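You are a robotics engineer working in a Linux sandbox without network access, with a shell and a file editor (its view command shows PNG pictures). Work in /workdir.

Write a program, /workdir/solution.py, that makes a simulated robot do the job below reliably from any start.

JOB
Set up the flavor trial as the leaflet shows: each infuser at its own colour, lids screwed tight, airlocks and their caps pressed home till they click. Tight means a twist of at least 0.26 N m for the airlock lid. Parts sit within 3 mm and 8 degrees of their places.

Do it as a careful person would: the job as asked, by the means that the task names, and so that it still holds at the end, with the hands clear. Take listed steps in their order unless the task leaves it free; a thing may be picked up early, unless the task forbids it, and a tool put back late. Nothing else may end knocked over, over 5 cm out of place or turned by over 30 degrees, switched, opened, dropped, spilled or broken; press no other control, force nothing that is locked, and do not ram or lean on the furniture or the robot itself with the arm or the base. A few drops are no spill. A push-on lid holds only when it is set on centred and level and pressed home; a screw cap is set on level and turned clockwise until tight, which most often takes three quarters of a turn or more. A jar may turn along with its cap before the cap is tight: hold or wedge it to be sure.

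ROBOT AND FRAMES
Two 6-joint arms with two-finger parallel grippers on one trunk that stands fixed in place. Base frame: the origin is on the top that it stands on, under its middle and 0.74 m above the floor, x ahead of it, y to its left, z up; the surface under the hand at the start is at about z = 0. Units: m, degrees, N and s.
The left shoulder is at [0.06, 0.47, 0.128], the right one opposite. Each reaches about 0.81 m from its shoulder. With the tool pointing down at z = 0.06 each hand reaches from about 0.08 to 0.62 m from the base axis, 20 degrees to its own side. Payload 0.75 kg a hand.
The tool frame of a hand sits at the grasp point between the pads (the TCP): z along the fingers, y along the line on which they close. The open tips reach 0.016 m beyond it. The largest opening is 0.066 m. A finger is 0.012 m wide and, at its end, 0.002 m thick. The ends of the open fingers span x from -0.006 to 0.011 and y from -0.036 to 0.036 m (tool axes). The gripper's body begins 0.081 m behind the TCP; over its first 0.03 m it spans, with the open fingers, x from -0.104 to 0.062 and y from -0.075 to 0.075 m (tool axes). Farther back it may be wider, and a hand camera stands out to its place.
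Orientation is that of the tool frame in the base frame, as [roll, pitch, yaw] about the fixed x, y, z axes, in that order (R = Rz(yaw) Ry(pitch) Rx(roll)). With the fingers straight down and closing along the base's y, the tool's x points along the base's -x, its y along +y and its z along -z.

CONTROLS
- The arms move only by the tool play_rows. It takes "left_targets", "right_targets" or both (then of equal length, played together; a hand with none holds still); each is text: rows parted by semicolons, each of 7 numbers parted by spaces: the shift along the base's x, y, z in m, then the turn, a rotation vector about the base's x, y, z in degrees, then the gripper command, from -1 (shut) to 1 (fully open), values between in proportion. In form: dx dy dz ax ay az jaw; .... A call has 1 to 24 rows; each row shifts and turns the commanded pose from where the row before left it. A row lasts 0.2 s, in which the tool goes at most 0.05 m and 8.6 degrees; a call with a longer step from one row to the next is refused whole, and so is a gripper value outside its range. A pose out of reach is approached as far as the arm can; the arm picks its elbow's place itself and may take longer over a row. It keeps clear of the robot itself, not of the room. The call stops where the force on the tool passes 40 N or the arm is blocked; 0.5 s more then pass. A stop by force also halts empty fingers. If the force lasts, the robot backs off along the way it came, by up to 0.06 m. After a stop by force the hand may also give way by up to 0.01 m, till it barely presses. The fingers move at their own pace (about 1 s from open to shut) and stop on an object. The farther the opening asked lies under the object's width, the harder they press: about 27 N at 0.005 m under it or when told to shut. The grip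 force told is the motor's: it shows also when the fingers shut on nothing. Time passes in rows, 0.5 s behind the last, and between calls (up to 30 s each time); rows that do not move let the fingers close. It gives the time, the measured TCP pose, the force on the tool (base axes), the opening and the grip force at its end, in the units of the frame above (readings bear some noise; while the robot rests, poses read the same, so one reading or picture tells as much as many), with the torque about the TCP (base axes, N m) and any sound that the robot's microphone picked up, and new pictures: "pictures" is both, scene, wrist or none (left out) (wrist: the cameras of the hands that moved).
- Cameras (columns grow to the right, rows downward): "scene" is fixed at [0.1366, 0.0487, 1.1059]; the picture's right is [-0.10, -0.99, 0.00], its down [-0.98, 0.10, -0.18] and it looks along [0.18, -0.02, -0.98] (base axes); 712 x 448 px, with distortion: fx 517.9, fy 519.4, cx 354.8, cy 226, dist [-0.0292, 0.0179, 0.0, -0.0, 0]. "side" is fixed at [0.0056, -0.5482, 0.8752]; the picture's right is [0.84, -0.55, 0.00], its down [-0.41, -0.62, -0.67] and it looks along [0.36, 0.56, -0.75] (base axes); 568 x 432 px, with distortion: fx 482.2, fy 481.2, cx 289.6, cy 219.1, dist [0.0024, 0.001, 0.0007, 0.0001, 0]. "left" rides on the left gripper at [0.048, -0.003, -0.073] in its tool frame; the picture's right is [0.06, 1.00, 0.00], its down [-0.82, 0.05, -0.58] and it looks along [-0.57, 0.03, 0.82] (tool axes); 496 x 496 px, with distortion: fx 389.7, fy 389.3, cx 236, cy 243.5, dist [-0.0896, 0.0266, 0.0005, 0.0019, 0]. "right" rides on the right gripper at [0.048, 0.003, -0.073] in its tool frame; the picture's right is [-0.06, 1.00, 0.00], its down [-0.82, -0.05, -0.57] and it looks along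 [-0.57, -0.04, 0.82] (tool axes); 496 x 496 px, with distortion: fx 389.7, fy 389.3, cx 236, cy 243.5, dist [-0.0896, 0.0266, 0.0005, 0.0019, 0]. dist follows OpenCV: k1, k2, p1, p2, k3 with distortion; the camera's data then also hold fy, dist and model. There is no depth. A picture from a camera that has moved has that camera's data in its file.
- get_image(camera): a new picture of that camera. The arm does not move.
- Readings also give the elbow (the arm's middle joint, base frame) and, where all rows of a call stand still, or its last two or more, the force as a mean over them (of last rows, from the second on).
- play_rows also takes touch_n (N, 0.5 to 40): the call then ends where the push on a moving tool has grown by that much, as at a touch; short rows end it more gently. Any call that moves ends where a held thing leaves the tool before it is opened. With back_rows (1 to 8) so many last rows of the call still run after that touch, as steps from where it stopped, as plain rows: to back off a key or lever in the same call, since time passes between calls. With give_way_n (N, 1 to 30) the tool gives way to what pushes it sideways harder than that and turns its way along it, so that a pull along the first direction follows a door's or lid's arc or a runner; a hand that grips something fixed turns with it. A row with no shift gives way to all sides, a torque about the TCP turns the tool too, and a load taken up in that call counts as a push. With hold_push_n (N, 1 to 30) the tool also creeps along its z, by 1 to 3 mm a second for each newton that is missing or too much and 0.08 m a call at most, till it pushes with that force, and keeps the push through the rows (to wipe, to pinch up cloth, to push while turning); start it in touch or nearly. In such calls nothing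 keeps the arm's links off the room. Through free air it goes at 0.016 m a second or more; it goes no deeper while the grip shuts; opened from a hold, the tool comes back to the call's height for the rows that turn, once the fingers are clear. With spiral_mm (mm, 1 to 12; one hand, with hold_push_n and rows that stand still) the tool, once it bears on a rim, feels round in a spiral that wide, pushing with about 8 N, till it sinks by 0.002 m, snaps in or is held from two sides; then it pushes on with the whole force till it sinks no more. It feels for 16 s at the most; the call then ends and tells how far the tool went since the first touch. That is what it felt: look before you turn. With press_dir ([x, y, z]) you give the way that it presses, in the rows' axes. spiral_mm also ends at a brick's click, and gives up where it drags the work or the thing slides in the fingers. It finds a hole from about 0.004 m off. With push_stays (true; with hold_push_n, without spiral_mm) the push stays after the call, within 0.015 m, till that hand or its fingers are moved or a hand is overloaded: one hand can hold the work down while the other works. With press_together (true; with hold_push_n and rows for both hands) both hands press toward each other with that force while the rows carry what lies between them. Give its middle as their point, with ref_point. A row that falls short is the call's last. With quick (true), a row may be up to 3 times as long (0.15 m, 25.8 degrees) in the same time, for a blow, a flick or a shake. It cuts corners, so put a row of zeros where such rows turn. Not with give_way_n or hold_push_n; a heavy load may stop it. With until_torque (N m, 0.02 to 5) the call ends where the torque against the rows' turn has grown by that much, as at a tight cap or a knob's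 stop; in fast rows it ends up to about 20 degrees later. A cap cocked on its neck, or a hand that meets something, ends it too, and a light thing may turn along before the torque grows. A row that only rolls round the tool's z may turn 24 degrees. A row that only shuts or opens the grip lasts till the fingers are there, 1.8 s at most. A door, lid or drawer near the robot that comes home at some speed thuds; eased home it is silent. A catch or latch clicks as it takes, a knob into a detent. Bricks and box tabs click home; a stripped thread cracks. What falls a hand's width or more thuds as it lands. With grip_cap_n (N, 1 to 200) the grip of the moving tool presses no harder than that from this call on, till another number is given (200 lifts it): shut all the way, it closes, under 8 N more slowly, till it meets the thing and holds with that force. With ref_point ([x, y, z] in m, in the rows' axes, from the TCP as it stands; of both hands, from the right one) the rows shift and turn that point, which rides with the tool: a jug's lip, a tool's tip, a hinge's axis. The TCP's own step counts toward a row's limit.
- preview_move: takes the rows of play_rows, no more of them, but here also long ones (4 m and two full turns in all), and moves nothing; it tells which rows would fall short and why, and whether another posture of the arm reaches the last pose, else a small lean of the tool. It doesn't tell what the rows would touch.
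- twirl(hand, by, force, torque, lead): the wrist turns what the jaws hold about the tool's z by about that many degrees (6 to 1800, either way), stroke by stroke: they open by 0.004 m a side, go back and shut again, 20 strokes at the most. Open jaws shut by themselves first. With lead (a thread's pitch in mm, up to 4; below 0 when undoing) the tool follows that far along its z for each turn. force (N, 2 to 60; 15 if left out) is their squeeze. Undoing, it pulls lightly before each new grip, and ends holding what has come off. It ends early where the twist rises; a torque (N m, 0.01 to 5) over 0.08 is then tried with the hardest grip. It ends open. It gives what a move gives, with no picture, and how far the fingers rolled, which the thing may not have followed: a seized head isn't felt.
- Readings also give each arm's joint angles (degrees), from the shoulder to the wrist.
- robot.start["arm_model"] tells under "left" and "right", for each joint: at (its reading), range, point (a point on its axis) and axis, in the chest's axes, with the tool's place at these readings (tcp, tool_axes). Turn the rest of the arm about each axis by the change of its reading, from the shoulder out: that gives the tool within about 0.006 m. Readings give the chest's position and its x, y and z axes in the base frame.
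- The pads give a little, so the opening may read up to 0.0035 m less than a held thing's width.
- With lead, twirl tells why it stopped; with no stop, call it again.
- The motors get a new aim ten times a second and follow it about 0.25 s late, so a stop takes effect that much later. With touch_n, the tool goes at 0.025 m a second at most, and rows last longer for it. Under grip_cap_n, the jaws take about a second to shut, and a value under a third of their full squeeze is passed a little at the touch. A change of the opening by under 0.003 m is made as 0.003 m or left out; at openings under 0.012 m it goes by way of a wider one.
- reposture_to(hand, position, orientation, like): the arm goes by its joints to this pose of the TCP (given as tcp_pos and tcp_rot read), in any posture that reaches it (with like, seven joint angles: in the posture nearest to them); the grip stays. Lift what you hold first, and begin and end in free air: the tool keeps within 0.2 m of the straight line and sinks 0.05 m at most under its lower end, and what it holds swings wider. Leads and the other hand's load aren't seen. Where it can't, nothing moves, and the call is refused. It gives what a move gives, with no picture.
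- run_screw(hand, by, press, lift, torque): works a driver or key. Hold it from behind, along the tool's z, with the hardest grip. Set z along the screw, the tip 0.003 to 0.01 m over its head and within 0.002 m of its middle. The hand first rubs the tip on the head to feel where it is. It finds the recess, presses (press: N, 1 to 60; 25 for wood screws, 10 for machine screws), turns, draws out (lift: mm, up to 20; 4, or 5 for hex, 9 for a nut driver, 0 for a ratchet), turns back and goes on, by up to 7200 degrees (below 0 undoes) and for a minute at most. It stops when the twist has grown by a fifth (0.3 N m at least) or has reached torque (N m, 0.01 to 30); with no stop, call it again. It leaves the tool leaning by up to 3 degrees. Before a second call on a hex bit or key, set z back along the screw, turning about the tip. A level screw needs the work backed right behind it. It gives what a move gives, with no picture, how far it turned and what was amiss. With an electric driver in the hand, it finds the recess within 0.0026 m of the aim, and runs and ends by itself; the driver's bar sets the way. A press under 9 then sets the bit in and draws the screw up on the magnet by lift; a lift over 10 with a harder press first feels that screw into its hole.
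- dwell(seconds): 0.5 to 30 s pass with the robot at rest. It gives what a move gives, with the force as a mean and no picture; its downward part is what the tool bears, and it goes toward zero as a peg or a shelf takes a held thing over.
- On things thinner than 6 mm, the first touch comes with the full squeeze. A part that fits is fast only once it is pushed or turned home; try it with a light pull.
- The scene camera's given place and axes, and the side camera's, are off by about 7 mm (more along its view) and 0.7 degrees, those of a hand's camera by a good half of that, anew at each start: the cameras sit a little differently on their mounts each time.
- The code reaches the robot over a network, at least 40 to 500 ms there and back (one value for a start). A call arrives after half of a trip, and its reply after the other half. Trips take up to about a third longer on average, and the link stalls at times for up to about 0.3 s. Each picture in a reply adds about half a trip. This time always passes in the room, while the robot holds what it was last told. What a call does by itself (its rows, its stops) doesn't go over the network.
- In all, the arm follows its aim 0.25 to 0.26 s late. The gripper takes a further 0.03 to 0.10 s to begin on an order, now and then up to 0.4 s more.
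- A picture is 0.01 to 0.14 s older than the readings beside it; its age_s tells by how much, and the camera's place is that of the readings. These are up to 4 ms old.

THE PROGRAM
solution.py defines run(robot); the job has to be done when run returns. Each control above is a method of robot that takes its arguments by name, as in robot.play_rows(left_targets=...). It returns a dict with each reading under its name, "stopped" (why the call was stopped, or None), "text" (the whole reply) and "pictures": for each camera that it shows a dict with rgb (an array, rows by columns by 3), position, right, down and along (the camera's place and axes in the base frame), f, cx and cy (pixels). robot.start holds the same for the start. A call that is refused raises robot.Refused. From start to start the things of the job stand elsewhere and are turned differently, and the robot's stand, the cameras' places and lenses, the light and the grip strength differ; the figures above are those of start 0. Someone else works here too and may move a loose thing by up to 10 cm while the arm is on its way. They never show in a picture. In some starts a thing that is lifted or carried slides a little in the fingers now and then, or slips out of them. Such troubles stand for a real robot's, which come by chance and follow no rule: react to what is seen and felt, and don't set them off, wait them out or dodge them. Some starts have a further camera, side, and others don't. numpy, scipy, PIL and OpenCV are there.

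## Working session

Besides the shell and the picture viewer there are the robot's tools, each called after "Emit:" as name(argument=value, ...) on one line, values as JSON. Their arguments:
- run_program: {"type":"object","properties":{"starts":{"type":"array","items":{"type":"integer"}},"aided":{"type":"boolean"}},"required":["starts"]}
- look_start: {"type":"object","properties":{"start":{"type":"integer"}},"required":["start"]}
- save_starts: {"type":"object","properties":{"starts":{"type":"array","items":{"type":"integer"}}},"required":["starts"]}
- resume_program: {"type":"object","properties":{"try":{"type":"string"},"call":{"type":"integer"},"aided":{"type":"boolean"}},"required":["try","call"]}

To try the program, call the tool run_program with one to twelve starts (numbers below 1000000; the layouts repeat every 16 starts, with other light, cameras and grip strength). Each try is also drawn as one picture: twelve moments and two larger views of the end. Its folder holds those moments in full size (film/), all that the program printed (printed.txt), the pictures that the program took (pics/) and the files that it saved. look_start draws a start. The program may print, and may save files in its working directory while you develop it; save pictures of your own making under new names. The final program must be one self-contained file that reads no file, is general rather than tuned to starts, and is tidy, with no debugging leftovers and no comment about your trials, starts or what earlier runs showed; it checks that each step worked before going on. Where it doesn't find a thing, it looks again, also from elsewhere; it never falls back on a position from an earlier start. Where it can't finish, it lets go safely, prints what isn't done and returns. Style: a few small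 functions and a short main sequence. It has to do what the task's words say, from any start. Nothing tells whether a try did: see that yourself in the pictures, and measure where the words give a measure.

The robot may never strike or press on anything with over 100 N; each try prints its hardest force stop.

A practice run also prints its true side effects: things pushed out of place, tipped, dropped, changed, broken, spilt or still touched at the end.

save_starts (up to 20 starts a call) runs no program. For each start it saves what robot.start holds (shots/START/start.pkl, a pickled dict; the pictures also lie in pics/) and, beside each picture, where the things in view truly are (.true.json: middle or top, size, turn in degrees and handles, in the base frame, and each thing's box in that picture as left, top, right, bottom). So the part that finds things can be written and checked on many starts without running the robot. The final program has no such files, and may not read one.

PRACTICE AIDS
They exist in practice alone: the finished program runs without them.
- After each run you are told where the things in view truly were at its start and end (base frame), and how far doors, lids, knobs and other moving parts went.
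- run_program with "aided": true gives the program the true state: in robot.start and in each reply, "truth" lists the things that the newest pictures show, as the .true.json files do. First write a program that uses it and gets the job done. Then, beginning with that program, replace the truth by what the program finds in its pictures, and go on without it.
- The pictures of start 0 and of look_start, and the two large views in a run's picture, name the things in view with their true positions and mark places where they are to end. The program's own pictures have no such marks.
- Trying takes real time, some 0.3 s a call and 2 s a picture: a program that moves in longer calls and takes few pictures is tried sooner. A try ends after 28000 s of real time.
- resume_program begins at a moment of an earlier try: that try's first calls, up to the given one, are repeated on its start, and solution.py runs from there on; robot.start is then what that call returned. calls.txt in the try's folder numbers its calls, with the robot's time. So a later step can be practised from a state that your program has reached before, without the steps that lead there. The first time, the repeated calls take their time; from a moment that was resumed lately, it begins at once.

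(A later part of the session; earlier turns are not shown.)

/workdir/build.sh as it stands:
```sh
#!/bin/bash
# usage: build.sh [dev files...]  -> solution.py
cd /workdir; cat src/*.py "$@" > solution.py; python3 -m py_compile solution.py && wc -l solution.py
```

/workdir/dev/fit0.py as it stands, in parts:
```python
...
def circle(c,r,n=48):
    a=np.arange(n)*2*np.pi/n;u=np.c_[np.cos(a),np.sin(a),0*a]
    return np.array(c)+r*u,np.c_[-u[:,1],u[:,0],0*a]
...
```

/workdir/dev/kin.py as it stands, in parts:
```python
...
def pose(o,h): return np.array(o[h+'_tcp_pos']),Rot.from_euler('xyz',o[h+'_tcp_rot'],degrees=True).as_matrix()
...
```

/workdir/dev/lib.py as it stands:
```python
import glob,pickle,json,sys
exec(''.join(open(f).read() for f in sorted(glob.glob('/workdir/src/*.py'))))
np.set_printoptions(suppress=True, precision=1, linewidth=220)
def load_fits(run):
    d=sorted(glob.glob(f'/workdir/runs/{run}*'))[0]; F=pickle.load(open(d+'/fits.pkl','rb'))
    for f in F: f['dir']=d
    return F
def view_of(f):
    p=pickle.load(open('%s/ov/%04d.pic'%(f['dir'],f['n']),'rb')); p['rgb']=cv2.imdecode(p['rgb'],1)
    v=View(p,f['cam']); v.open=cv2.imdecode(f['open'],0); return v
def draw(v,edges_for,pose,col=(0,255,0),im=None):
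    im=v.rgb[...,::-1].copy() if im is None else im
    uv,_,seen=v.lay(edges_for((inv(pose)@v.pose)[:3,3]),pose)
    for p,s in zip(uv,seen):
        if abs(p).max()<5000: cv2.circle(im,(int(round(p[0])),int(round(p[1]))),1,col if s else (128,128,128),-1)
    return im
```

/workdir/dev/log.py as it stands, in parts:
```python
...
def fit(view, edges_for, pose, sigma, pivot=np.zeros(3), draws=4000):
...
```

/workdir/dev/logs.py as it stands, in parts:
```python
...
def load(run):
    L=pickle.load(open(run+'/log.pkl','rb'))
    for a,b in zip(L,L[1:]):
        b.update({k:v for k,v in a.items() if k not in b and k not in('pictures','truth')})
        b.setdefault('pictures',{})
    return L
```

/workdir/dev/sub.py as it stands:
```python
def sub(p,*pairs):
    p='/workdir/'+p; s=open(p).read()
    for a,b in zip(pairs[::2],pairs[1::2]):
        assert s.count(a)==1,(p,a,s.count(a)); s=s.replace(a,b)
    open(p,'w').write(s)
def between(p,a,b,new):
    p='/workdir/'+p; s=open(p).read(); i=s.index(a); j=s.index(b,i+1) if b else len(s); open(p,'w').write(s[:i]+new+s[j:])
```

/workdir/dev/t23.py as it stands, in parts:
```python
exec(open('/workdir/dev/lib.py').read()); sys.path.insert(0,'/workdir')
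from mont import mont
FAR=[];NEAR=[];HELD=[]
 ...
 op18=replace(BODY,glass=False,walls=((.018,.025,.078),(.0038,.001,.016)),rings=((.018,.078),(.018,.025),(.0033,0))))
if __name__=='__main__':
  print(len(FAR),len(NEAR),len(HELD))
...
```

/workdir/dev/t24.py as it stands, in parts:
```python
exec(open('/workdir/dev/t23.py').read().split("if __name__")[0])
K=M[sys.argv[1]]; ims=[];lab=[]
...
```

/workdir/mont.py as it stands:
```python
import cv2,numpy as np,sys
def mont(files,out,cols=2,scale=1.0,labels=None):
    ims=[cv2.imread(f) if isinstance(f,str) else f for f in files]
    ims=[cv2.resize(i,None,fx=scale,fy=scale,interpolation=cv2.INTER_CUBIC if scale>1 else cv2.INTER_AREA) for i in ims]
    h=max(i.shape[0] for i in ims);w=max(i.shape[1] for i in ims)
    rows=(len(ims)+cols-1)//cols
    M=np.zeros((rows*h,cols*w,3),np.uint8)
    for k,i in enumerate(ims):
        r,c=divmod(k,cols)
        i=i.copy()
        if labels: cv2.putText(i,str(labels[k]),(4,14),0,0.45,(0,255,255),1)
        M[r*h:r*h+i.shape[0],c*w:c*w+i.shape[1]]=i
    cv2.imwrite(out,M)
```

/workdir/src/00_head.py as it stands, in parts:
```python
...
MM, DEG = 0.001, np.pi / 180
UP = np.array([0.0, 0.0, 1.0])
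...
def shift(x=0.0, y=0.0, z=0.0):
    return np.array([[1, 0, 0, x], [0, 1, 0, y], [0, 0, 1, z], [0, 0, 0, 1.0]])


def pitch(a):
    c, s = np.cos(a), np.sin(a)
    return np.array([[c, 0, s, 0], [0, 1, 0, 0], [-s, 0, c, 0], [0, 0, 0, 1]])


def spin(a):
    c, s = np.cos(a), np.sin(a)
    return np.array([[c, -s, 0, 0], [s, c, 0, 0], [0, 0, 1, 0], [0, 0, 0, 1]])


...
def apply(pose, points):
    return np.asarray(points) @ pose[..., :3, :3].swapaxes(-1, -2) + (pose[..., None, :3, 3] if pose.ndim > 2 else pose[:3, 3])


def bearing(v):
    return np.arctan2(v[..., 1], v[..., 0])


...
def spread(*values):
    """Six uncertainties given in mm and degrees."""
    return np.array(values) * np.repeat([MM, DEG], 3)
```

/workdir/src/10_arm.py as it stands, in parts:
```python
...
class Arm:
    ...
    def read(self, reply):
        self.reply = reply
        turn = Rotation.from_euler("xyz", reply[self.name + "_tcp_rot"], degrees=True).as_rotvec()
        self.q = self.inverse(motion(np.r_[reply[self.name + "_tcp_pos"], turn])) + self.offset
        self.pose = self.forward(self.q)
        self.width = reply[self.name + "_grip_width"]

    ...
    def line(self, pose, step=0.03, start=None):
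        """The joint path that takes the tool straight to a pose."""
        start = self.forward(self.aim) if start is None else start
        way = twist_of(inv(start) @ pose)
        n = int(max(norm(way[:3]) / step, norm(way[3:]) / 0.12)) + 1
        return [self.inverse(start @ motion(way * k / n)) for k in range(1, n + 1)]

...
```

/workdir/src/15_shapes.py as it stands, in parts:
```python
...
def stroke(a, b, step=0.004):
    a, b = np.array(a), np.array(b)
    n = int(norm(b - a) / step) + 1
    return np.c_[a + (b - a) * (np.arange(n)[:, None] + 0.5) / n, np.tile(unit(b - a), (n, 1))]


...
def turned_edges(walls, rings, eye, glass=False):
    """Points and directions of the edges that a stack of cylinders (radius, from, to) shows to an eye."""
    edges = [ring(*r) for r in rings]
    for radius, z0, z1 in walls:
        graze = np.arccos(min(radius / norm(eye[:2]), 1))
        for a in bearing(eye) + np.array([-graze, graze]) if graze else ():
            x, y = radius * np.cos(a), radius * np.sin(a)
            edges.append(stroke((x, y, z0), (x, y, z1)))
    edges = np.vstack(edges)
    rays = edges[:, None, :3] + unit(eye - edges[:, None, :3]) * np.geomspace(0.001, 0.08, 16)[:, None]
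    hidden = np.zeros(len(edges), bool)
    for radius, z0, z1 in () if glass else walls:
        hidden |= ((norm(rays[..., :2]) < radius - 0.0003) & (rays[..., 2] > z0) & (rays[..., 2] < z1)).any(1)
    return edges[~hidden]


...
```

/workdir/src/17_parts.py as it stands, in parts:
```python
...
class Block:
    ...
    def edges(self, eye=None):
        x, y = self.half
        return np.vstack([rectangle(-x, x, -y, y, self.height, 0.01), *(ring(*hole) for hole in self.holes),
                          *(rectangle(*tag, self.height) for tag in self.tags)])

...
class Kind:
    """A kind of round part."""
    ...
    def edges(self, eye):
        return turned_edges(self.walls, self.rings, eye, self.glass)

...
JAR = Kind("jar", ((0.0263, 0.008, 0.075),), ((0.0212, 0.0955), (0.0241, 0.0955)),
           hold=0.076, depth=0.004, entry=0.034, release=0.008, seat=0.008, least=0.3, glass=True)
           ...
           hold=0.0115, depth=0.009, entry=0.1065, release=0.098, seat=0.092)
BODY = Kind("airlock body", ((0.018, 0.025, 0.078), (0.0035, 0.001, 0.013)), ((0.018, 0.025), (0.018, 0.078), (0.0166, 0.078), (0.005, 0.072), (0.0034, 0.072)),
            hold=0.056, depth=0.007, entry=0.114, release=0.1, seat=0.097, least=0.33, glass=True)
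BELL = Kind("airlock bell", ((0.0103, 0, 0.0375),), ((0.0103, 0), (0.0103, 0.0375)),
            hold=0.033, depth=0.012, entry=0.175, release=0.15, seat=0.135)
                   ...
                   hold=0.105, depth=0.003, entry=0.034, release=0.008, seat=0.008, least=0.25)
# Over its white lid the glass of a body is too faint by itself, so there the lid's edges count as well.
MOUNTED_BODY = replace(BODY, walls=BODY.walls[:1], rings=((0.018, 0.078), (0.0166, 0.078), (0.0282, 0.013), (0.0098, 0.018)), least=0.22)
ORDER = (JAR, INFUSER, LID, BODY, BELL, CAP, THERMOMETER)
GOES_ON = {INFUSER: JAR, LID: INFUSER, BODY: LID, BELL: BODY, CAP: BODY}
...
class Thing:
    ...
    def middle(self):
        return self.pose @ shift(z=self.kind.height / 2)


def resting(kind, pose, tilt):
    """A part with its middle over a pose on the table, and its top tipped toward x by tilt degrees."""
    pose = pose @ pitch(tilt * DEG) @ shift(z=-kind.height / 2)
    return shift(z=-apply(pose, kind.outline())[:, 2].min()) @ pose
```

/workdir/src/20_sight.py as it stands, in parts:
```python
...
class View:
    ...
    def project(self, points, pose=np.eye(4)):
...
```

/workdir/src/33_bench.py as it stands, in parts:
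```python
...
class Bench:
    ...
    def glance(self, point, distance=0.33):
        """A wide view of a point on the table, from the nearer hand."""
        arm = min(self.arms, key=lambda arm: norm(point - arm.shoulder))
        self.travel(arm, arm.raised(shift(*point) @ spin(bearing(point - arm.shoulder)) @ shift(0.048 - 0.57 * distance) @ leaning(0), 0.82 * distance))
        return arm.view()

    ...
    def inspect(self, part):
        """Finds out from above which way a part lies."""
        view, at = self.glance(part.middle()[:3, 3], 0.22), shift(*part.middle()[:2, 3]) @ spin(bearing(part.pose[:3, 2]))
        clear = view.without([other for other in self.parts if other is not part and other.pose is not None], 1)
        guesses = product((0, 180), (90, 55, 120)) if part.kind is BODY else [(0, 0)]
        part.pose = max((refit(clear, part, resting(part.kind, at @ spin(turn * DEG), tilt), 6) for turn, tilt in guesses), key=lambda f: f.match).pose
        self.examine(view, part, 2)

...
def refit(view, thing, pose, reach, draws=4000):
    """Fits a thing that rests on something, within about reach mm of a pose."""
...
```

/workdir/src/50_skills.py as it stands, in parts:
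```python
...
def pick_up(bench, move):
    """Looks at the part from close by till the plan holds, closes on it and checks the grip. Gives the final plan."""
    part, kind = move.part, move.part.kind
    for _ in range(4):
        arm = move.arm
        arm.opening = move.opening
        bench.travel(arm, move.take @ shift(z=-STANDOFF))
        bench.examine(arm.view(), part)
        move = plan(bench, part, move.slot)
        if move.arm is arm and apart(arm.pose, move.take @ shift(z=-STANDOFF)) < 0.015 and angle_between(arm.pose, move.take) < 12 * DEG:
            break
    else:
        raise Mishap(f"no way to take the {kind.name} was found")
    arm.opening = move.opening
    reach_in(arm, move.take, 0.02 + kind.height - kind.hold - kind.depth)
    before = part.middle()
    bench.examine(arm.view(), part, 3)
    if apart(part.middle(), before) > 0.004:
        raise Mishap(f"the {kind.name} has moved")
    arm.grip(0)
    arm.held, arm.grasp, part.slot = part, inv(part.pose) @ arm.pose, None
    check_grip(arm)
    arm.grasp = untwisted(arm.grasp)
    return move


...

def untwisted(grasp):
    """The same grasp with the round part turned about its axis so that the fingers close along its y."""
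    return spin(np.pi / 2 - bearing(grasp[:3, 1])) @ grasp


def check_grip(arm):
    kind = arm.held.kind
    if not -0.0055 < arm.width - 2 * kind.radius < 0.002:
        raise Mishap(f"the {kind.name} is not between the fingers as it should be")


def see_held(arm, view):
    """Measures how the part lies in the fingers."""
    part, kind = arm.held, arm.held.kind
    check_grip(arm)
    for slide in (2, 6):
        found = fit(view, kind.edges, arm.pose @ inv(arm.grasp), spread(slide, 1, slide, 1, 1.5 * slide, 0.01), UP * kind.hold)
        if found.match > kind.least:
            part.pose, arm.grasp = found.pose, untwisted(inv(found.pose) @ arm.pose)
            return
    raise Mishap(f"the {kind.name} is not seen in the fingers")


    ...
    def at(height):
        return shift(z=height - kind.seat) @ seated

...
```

View /workdir/v/a.png

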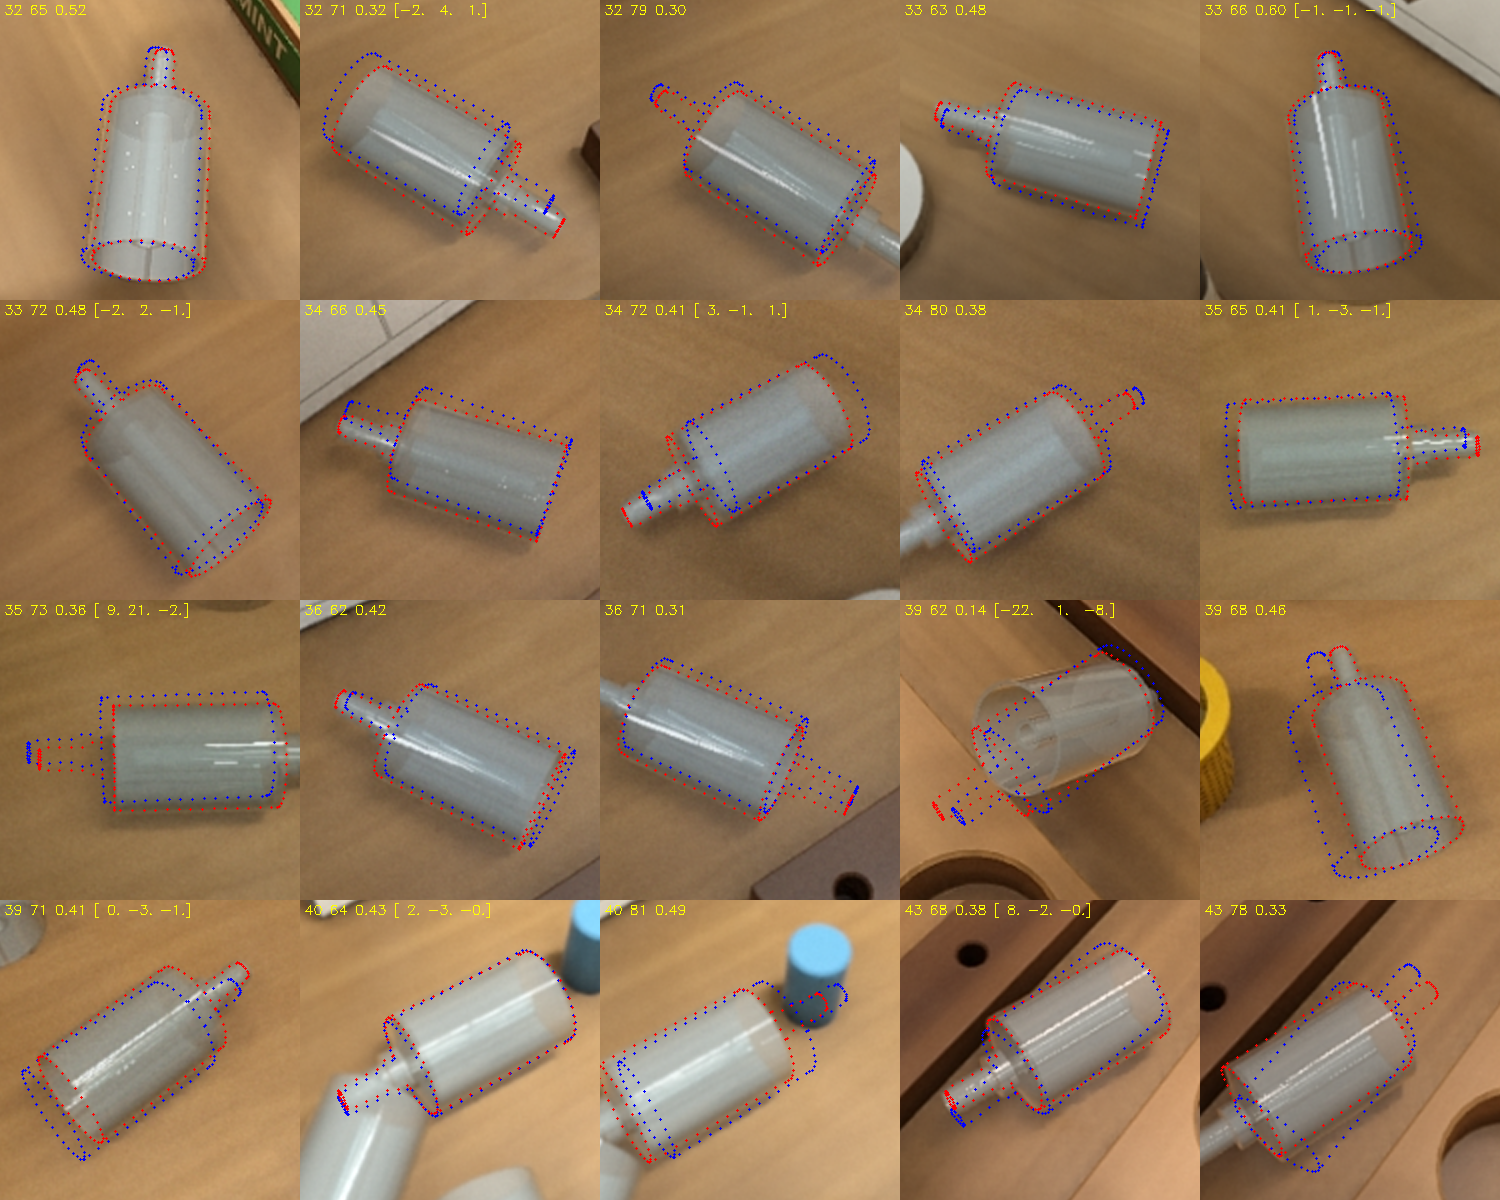

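```bash
cd /workdir && cat > /tmp/e.py <<'EOF'
exec(open('dev/sub.py').read())
sub('src/15_shapes.py','edges.append(stroke((x, y, z0), (x, y, z1)))','edges.append(stroke((x, y, z0), (x, y, z1), min(radius / 3, 0.004)))')
EOF
python3 /tmp/e.py; cat > dev/t25.py <<'EOF'
exec(open('/workdir/dev/t23.py').read().split("if __name__")[0])
M=dict(a=replace(BODY,glass=False,walls=((.018,.025,.078),(.0038,.001,.016)),rings=((.018,.078),(.018,.025),(.0033,0))),
 b=replace(BODY,glass=False,walls=((.0175,.025,.078),(.0036,.001,.015)),rings=((.0175,.078),(.0175,.025))),
 c=replace(BODY,glass=False,walls=((.0175,.025,.078),(.0036,.001,.015)),rings=((.0175,.078),(.0175,.025),(.003,0))))
good=[f for f in FAR if (f['dir'][-2:],f['n']) not in (('32',79),('34',80),('35',73),('36',71),('40',81),('43',78))]
for name,K in M.items():
    rows=[]
    for f in good:
        v=view_of(f); p=f['prior']; at=shift(*apply(p,[0,0,.051])[:2])@spin(bearing(p[:3,2])); r=[]
        for turn,tilt in product((0,180),(90,55,120)):
            g=resting(K,at@spin(turn*DEG)@shift(-.012),tilt); r.append(refit(v,Thing(K,''),g,6,2000).match)
        rows.append(r)
    rows=np.array(rows); print(name); 
    for f,r in zip(good,rows): print('  ',f['dir'][-2:],f['n'],(r*100).round().astype(int),'' if r.argmax()==0 else '<--')
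    for nm,S in (('near',NEAR[::2]),('held',HELD)):
        ms=[];ds=[]
        for f in S:
            v=view_of(f); r=fit(v,K.edges,f['prior'],f['sigma'],f['pivot']); r0=fit(v,BODY.edges,f['prior'],f['sigma'],f['pivot']); ms.append(round(r.match,2)); ds.append((r.pose-r0.pose)[:3,3]*1000)
        print('  ',nm,ms,*ds)
EOF
python3 dev/t25.py
```

```text
a
   32 65 [54 36 20 32 19 27] 
   32 71 [35 29 26 28 30 18] 
   33 63 [53 31 27 33 14 19] 
   33 66 [59 35 24 34 22 29] 
   33 72 [47 26 23 24 15 27] 
   34 66 [47 24 27 23 14 11] 
   34 72 [45 26 31 32 26 18] 
   35 65 [41 33 25 25 23 22] 
   36 62 [45 21 21 26  8 14] 
   39 62 [15 21 35 11 52 24] <--
   39 68 [47 29 19 26 16 22] 
   39 71 [43 32 23 26 18 23] 
   40 64 [40 27 33 39 29 28] 
   43 68 [42 31 40 28 36 19] 
   near [np.float64(0.55), np.float64(0.55), np.float64(0.56)] [ 0.8 -1.6  0.8] [-0.4 -2.3 -0.5] [-0.2 -1.7 -0.4]
   held [np.float64(0.69), np.float64(0.6), np.float64(0.56), np.float64(0.64), np.float64(0.69)] [-0.2  0.1  0.2] [-0.4  0.6  0.2] [ 2.  -1.2  0.2] [-3.7  0.5  0.3] [0.  0.  0.1]
b
   32 65 [54 36 27 39 25 30] 
   32 71 [48 28 32 33 20 20] 
   33 63 [61 32 33 42 16 23] 
   33 66 [62 41 32 45 27 31] 
   33 72 [48 29 24 31 17 23] 
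   34 66 [55 28 26 37 16 14] 
   34 72 [55 35 34 36 24 22] 
   35 65 [55 36 35 36 24 26] 
   36 62 [49 24 26 30 13 16] 
   39 62 [17 22 42 11 55 29] <--
   39 68 [49 32 25 33 19 25] 
   39 71 [47 36 27 30 22 24] 
   40 64 [43 32 41 39 32 24] 
   43 68 [52 37 43 33 33 23] 
   near [np.float64(0.57), np.float64(0.57), np.float64(0.55)] [ 3.2 -0.1  2.3] [-0.1 -0.5  0.5] [-0.3 -0.3  0.3]
   held [np.float64(0.71), np.float64(0.64), np.float64(0.66), np.float64(0.64), np.float64(0.71)] [-0.4 -0.3  2.1] [-0.5  0.1  2.2] [ 2.8 -3.3  2.1] [-4.   0.   2.2] [-0.3 -0.6  1.8]
c
   32 65 [56 35 25 33 22 28] 
   32 71 [38 25 17 30 27 21] 
   33 63 [56 30 30 32 15 20] 
   33 66 [63 39 26 38 24 30] 
   33 72 [52 29 21 27 15 26] 
   34 66 [51 25 28 32 21 12] 
   34 72 [48 32 34 32 33 20] 
   35 65 [47 34 27 29 22 22] 
   36 62 [48 23 26 27  8 14] 
   39 62 [14 20 36 11 54 24] <--
   39 68 [49 30 21 27 17 24] 
   39 71 [46 33 23 25 20 22] 
   40 64 [43 29 37 39 31 29] 
   43 68 [44 32 42 30 36 19] 
   near [np.float64(0.57), np.float64(0.58), np.float64(0.57)] [ 3.2 -0.1  2.3] [ 0.1 -0.5  0.8] [ 0.1 -0.1  0.9]
   held [np.float64(0.71), np.float64(0.64), np.float64(0.66), np.float64(0.64), np.float64(0.71)] [-0.4 -0.3  2.1] [-0.5  0.1  2.2] [ 2.8 -3.3  2.1] [-4.   0.   2.2] [-0.3 -0.6  1.8]
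```

```bash
cd /workdir && cat > dev/t26.py <<'EOF'
exec(open('/workdir/dev/t23.py').read().split("if __name__")[0])
K=replace(BODY,glass=False,walls=((.0175,.025,.078),(.0036,.001,.015)),rings=((.0175,.078),(.0175,.025)))
ims=[];lab=[]
for f in HELD+NEAR[:1]:
    v=view_of(f); uv=v.project([[0,0,.045]],f['prior'])[0].astype(int); k=2
    im=cv2.resize(v.rgb[...,::-1],None,fx=k,fy=k,interpolation=cv2.INTER_CUBIC)
    for Q,col in ((BODY,(255,0,0)),(K,(0,0,255))):
        P=fit(v,Q.edges,f['prior'],f['sigma'],f['pivot']).pose; e=Q.edges((inv(P)@v.pose)[:3,3])
        for p in v.project(e[:,:3],P): cv2.circle(im,tuple(((p+.5)*k).astype(int).tolist()),1,col,-1)
    im=np.pad(im,((400,400),(400,400),(0,0))); x,y=uv*k+400
    ims.append(im[y-350:y+350,x-250:x+250][::-1,::-1].copy()); lab.append('%s %d'%(f['dir'][-11:],f['n']))
mont(ims,'/workdir/v/a.png',cols=3,scale=1,labels=lab)
EOF
python3 dev/t26.py
```

```text
(no output)
```

View /workdir/v/a.png

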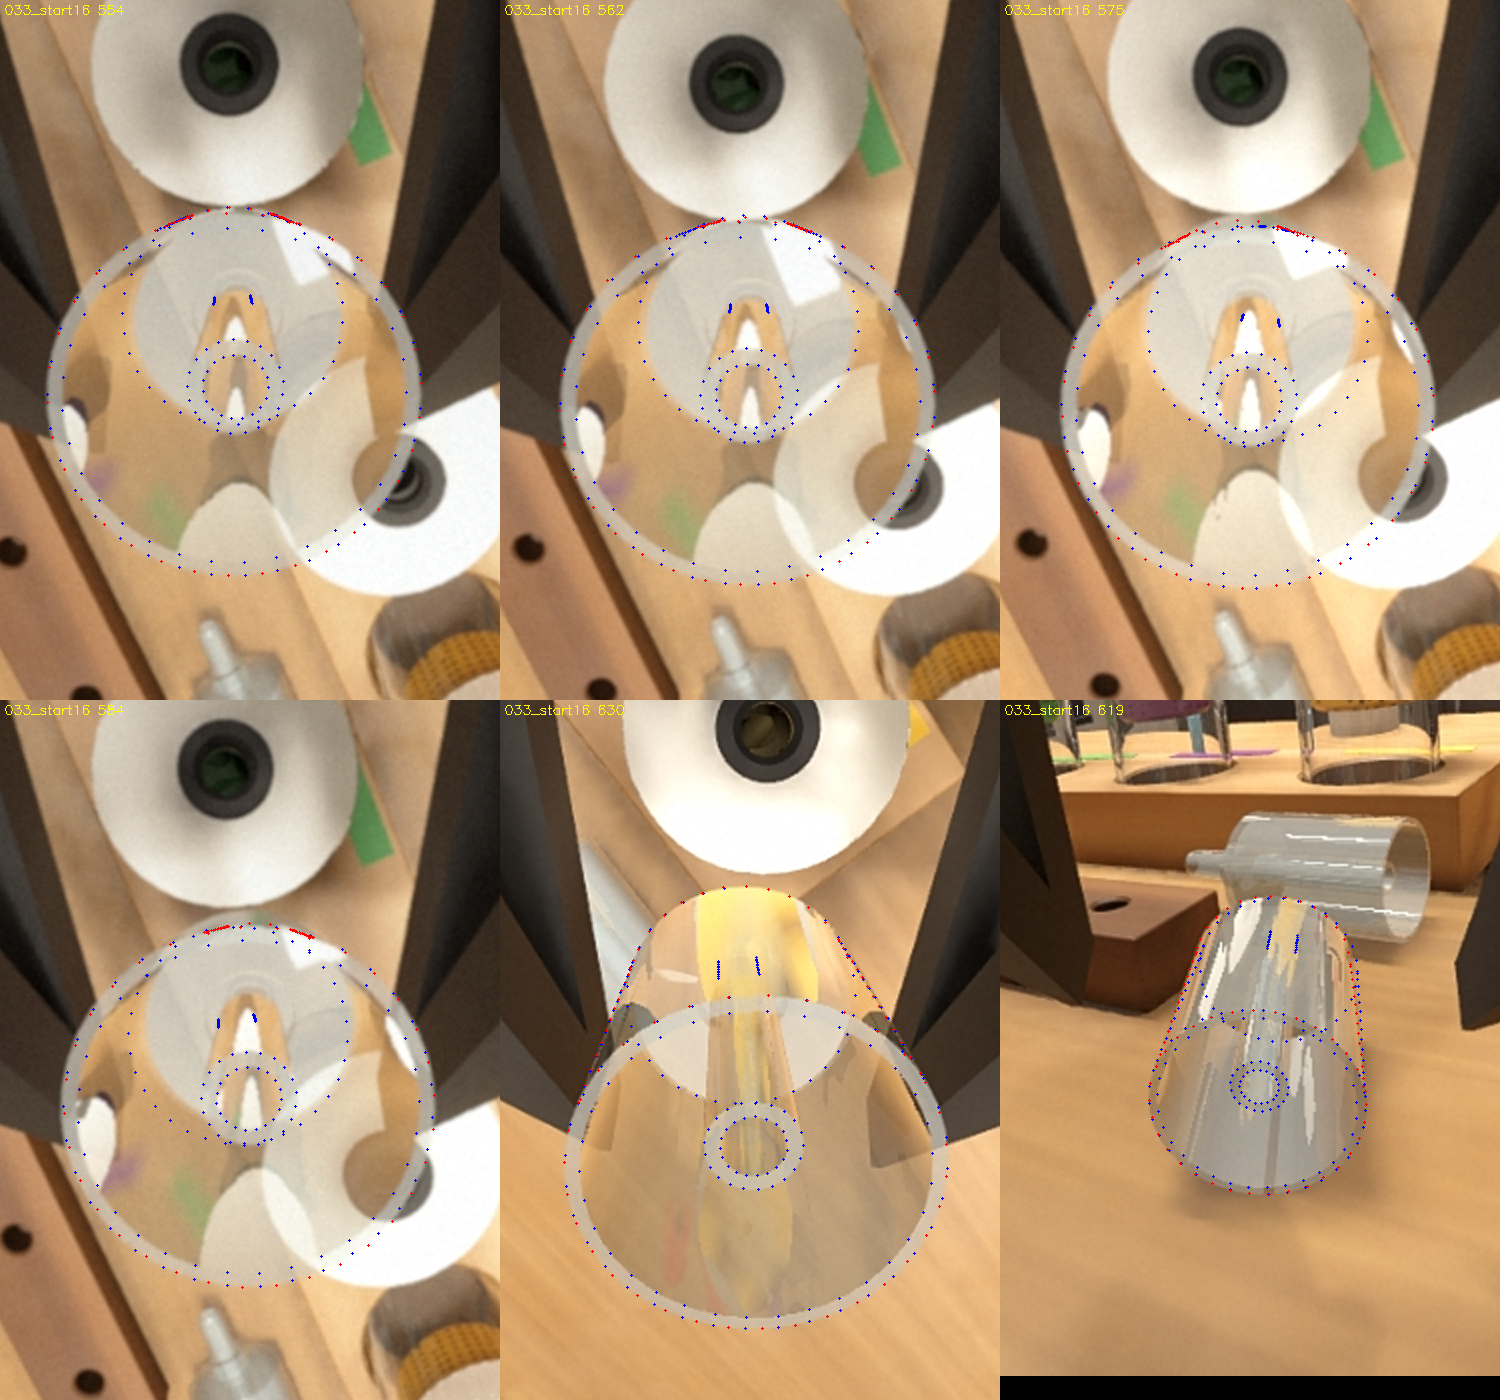

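```bash
cd /workdir && cat > /tmp/e.py <<'EOF'
exec(open('dev/sub.py').read())
between('src/17_parts.py','BODY = Kind(','BELL = Kind(','''BODY = Kind("airlock body", ((0.0175, 0.025, 0.078), (0.0036, 0.001, 0.015)), ((0.0175, 0.025), (0.0175, 0.078)),
            hold=0.056, depth=0.007, entry=0.114, release=0.1, seat=0.097, least=0.37)
''')
between('src/17_parts.py','# Over its white lid','ORDER = (JAR','''# From close by a body is clear as glass, so other edges tell where it is: in the fingers its tube, in a stack the lid under it.
HELD_BODY = replace(BODY, walls=((0.018, 0.025, 0.078), (0.005, 0.03, 0.072)), least=0.3, glass=True,
                    rings=((0.0172, 0.025), (0.018, 0.078), (0.0166, 0.078), (0.005, 0.072), (0.0034, 0.072)))
MOUNTED_BODY = replace(HELD_BODY, walls=HELD_BODY.walls[:1], rings=((0.018, 0.078), (0.0166, 0.078), (0.0282, 0.013), (0.0098, 0.018)), least=0.22)
''')
between('src/50_skills.py','def untwisted(','def check_grip','''def untwisted(grasp):
    """The same grasp with the round part turned about its axis so that the fingers close along its y."""
    return spin(np.pi / 2 - bearing(grasp[:3, 1])) @ grasp


def squared(grasp):
    """The grasp that the pads make of it: they bring the part to their middle, with its axis across their line."""
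    grasp = untwisted(grasp)
    return shift(grasp[0, 3], 0, grasp[2, 3]) @ pitch(np.arctan2(grasp[0, 2], grasp[2, 2]))


''')
sub('src/50_skills.py','''    arm.held, arm.grasp, part.slot = part, inv(part.pose) @ arm.pose, None
    check_grip(arm)
    arm.grasp = untwisted(arm.grasp)
''','''    arm.held, arm.grasp, part.slot = part, squared(inv(part.pose) @ arm.pose), None
    check_grip(arm)
''','''    part, kind = arm.held, arm.held.kind
    check_grip(arm)
    for slide in (2, 6):
        found = fit(view, kind.edges, arm.pose @ inv(arm.grasp), spread(slide, 1, slide, 1, 1.5 * slide, 0.01), UP * kind.hold)
''','''    part, kind = arm.held, HELD_BODY if arm.held.kind is BODY else arm.held.kind
    check_grip(arm)
    for slide in (2, 6):
        found = fit(view, kind.edges, arm.pose @ inv(squared(arm.grasp)), spread(slide, 0.7, slide, 0.7, 1.5 * slide, 0.01), UP * kind.hold)
''')
sub('src/33_bench.py','''        view, at = self.glance(part.middle()[:3, 3], 0.22), shift(*part.middle()[:2, 3]) @ spin(bearing(part.pose[:3, 2]))
''','''        bulge = 0.012 * (part.kind is BODY)
        view, at = self.glance(part.middle()[:3, 3], 0.22), shift(*part.middle()[:2, 3]) @ spin(bearing(part.pose[:3, 2])) @ shift(bulge)
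''','resting(part.kind, at @ spin(turn * DEG), tilt)','resting(part.kind, at @ spin(turn * DEG) @ shift(-bulge), tilt)')
EOF
python3 /tmp/e.py; cat > dev/t27.py <<'EOF'
exec(open('/workdir/dev/lib.py').read()); sys.path.insert(0,'/workdir')
from mont import mont
st=pickle.load(open(sorted(glob.glob('/workdir/runs/033_start16/st/*.pkl'))[-1],'rb')); ims=[];lab=[]
for f in load_fits('033')+load_fits('035')+load_fits('030'):
    if f['who']=='see_held':
        K={k.name:k for k in ORDER}[f['kind']]; K=HELD_BODY if K is BODY else K
        v=view_of(f); a=st['arms'][int(v.picture['down'][1]*0+ (abs(v.picture['f']-0)>0 and 0))]
        best=None
        for a in st['arms']:
            tool=f['cam']@inv(a['mount']); g=inv(f['pose'])@tool
            if best is None or abs(untwisted(g)[1,3])<best[0]: best=abs(untwisted(g)[1,3]),tool
        tool=best[1]; g=inv(f['prior'])@tool
        r=fit(v,K.edges,tool@inv(squared(g)),spread(2,.7,2,.7,3,.01),UP*K.hold)
        d=lambda P:np.r_[(inv(tool)@P)[:3,3]*1000,np.arcsin((inv(tool)@P)[1,2])/DEG]
        print(f['dir'][-11:],f['n'],K.name[-5:],'prior',d(f['prior']),'old',d(f['pose']),'%.2f'%f['match'],'new',d(r.pose),'%.2f'%r.match)
        if K is HELD_BODY:
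            uv=v.project([[0,0,.045]],f['prior'])[0].astype(int); k=2; im=cv2.resize(v.rgb[...,::-1],None,fx=k,fy=k,interpolation=cv2.INTER_CUBIC)
            for p in v.project(K.edges((inv(r.pose)@v.pose)[:3,3])[:,:3],r.pose): cv2.circle(im,tuple(((p+.5)*k).astype(int).tolist()),1,(0,0,255),-1)
            im=np.pad(im,((400,400),(400,400),(0,0))); x,y=uv*k+400; ims.append(im[y-300:y+200,x-250:x+250][::-1,::-1].copy()); lab.append(str(f['n']))
mont(ims,'/workdir/v/a.png',cols=3,scale=1,labels=lab)
EOF
python3 dev/t27.py
```

```text
033_start16 428 lid prior [10.6 -1.  17.5  0.2] old [ 9.7  0.1 16.8  0.2] 0.44 new [ 8.9  0.1 17.   0.1] 0.65
033_start16 438 lid prior [ 9.7  0.1 16.8  0.2] old [ 9.9  0.1 16.6  0.2] 0.44 new [ 8.9  0.1 17.2  0.1] 0.65
033_start16 448 lid prior [ 9.9  0.1 16.6  0.2] old [ 8.   0.2 18.7  0. ] 0.42 new [ 9.6  0.1 16.3  0.1] 0.58
033_start16 451 lid prior [ 8.   0.2 18.7  0. ] old [ 8.2  0.  20.9  0.2] 0.45 new [ 9.6  0.2 16.4  0.1] 0.63
033_start16 474 lid prior [ 2.7 -1.4 19.7  0.3] old [ 2.2 -0.3 18.   0.5] 0.62 new [ 2.6 -0.2 17.9  0.3] 0.69
033_start16 554  body prior [-35.2  -0.7  46.1  -0.7] old [-37.1   0.3  45.5   0.1] 0.58 new [-38.5  -0.5  48.4   0.7] 0.51
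033_start16 562  body prior [-37.1   0.3  45.5   0.1] old [-37.1   0.3  45.1   0.1] 0.58 new [-38.4  -0.2  48.3   0.5] 0.49
033_start16 575  body prior [-37.1   0.3  45.1   0.1] old [-37.1   0.8  45.5  -0.3] 0.53 new [-38.7   0.   48.5   0.4] 0.50
033_start16 584  body prior [-37.1   0.8  45.5  -0.3] old [-37.    1.2  46.   -0.6] 0.50 new [-39.1   0.   48.3   0.4] 0.46
033_start16 630  body prior [-40.2   1.6  31.2  -2.5] old [-41.1   1.9  31.5  -2.3] 0.53 new [-42.3   1.3  34.9  -2. ] 0.59
035_start16 683  bell prior [-4.2 -0.2 44.3 -0.1] old [-4.4  0.3 44.7 -0.2] 0.72 new [-4.4  0.3 44.7 -0.2] 0.73
035_start16 716  bell prior [28.4  0.  40.4  0.3] old [27.6 -0.  40.7 -0.1] 0.78 new [27.6 -0.  40.6 -0.2] 0.78
035_start16 743 k cap prior [ 4.7 -0.1 15.  -0.3] old [ 3.4 -0.1 16.5 -0.5] 0.73 new [ 3.4 -0.1 16.5 -0.1] 0.73
035_start16 780 k cap prior [ 0.3  0.7 17.6 -0.2] old [ 1.1  0.2 16.9 -0.1] 0.79 new [ 0.6  0.2 17.7 -0. ] 0.73
035_start16 819 meter prior [ 24.7  -1.6 105.5   0.2] old [ 22.2  -1.  105.8   0.6] 0.57 new [ 22.4  -1.  106.    0.6] 0.55
030_start16 1197 lid prior [13.5  0.4 20.9 -0.2] old [11.4  0.2 22.7 -0.1] 0.45 new [11.7  0.2 19.7 -0.1] 0.67
030_start16 1208 lid prior [11.4  0.2 22.7 -0.1] old [10.9  0.2 23.6 -0.2] 0.48 new [11.6  0.2 19.9 -0.1] 0.68
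030_start16 1211 lid prior [10.9  0.2 23.6 -0.2] old [10.9  0.3 23.7  0.1] 0.46 new [11.7  0.2 19.8 -0.1] 0.69
030_start16 1233 lid prior [ 2.6  0.7 19.8  0.1] old [ 2.4 -0.1 18.3  0.2] 0.61 new [ 2.8 -0.2 18.2  0.3] 0.68
```

View /workdir/v/a.png

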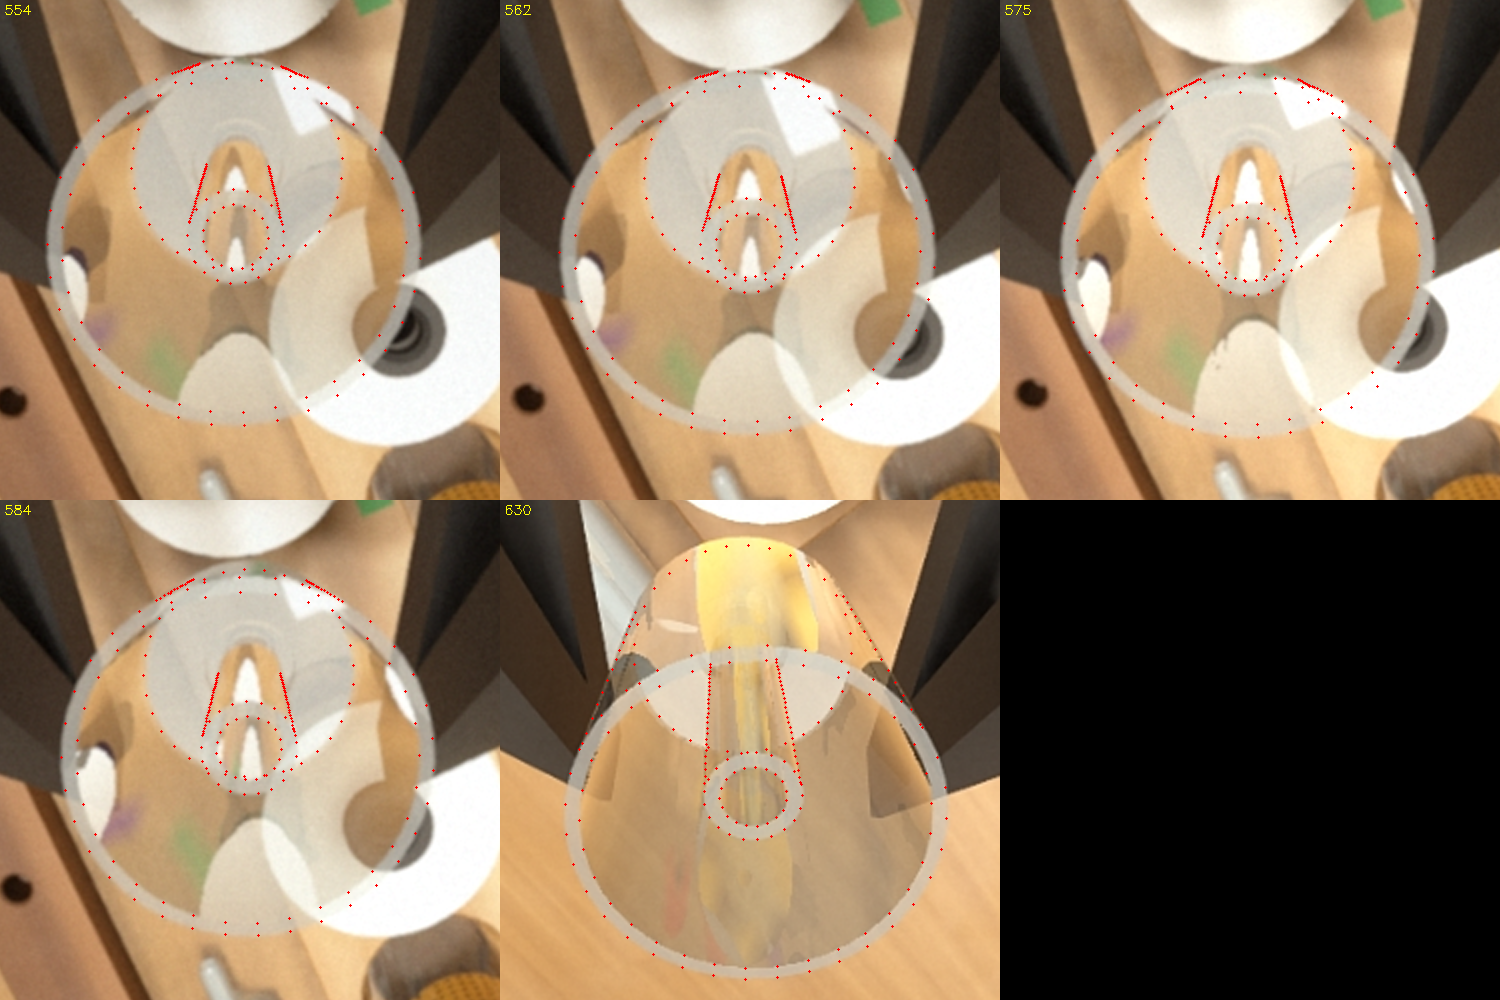

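```bash
cd /workdir && rm -rf runs/036_start3[4-9]/pics && ./build.sh dev/log.py
```

```text
1417 solution.py
```

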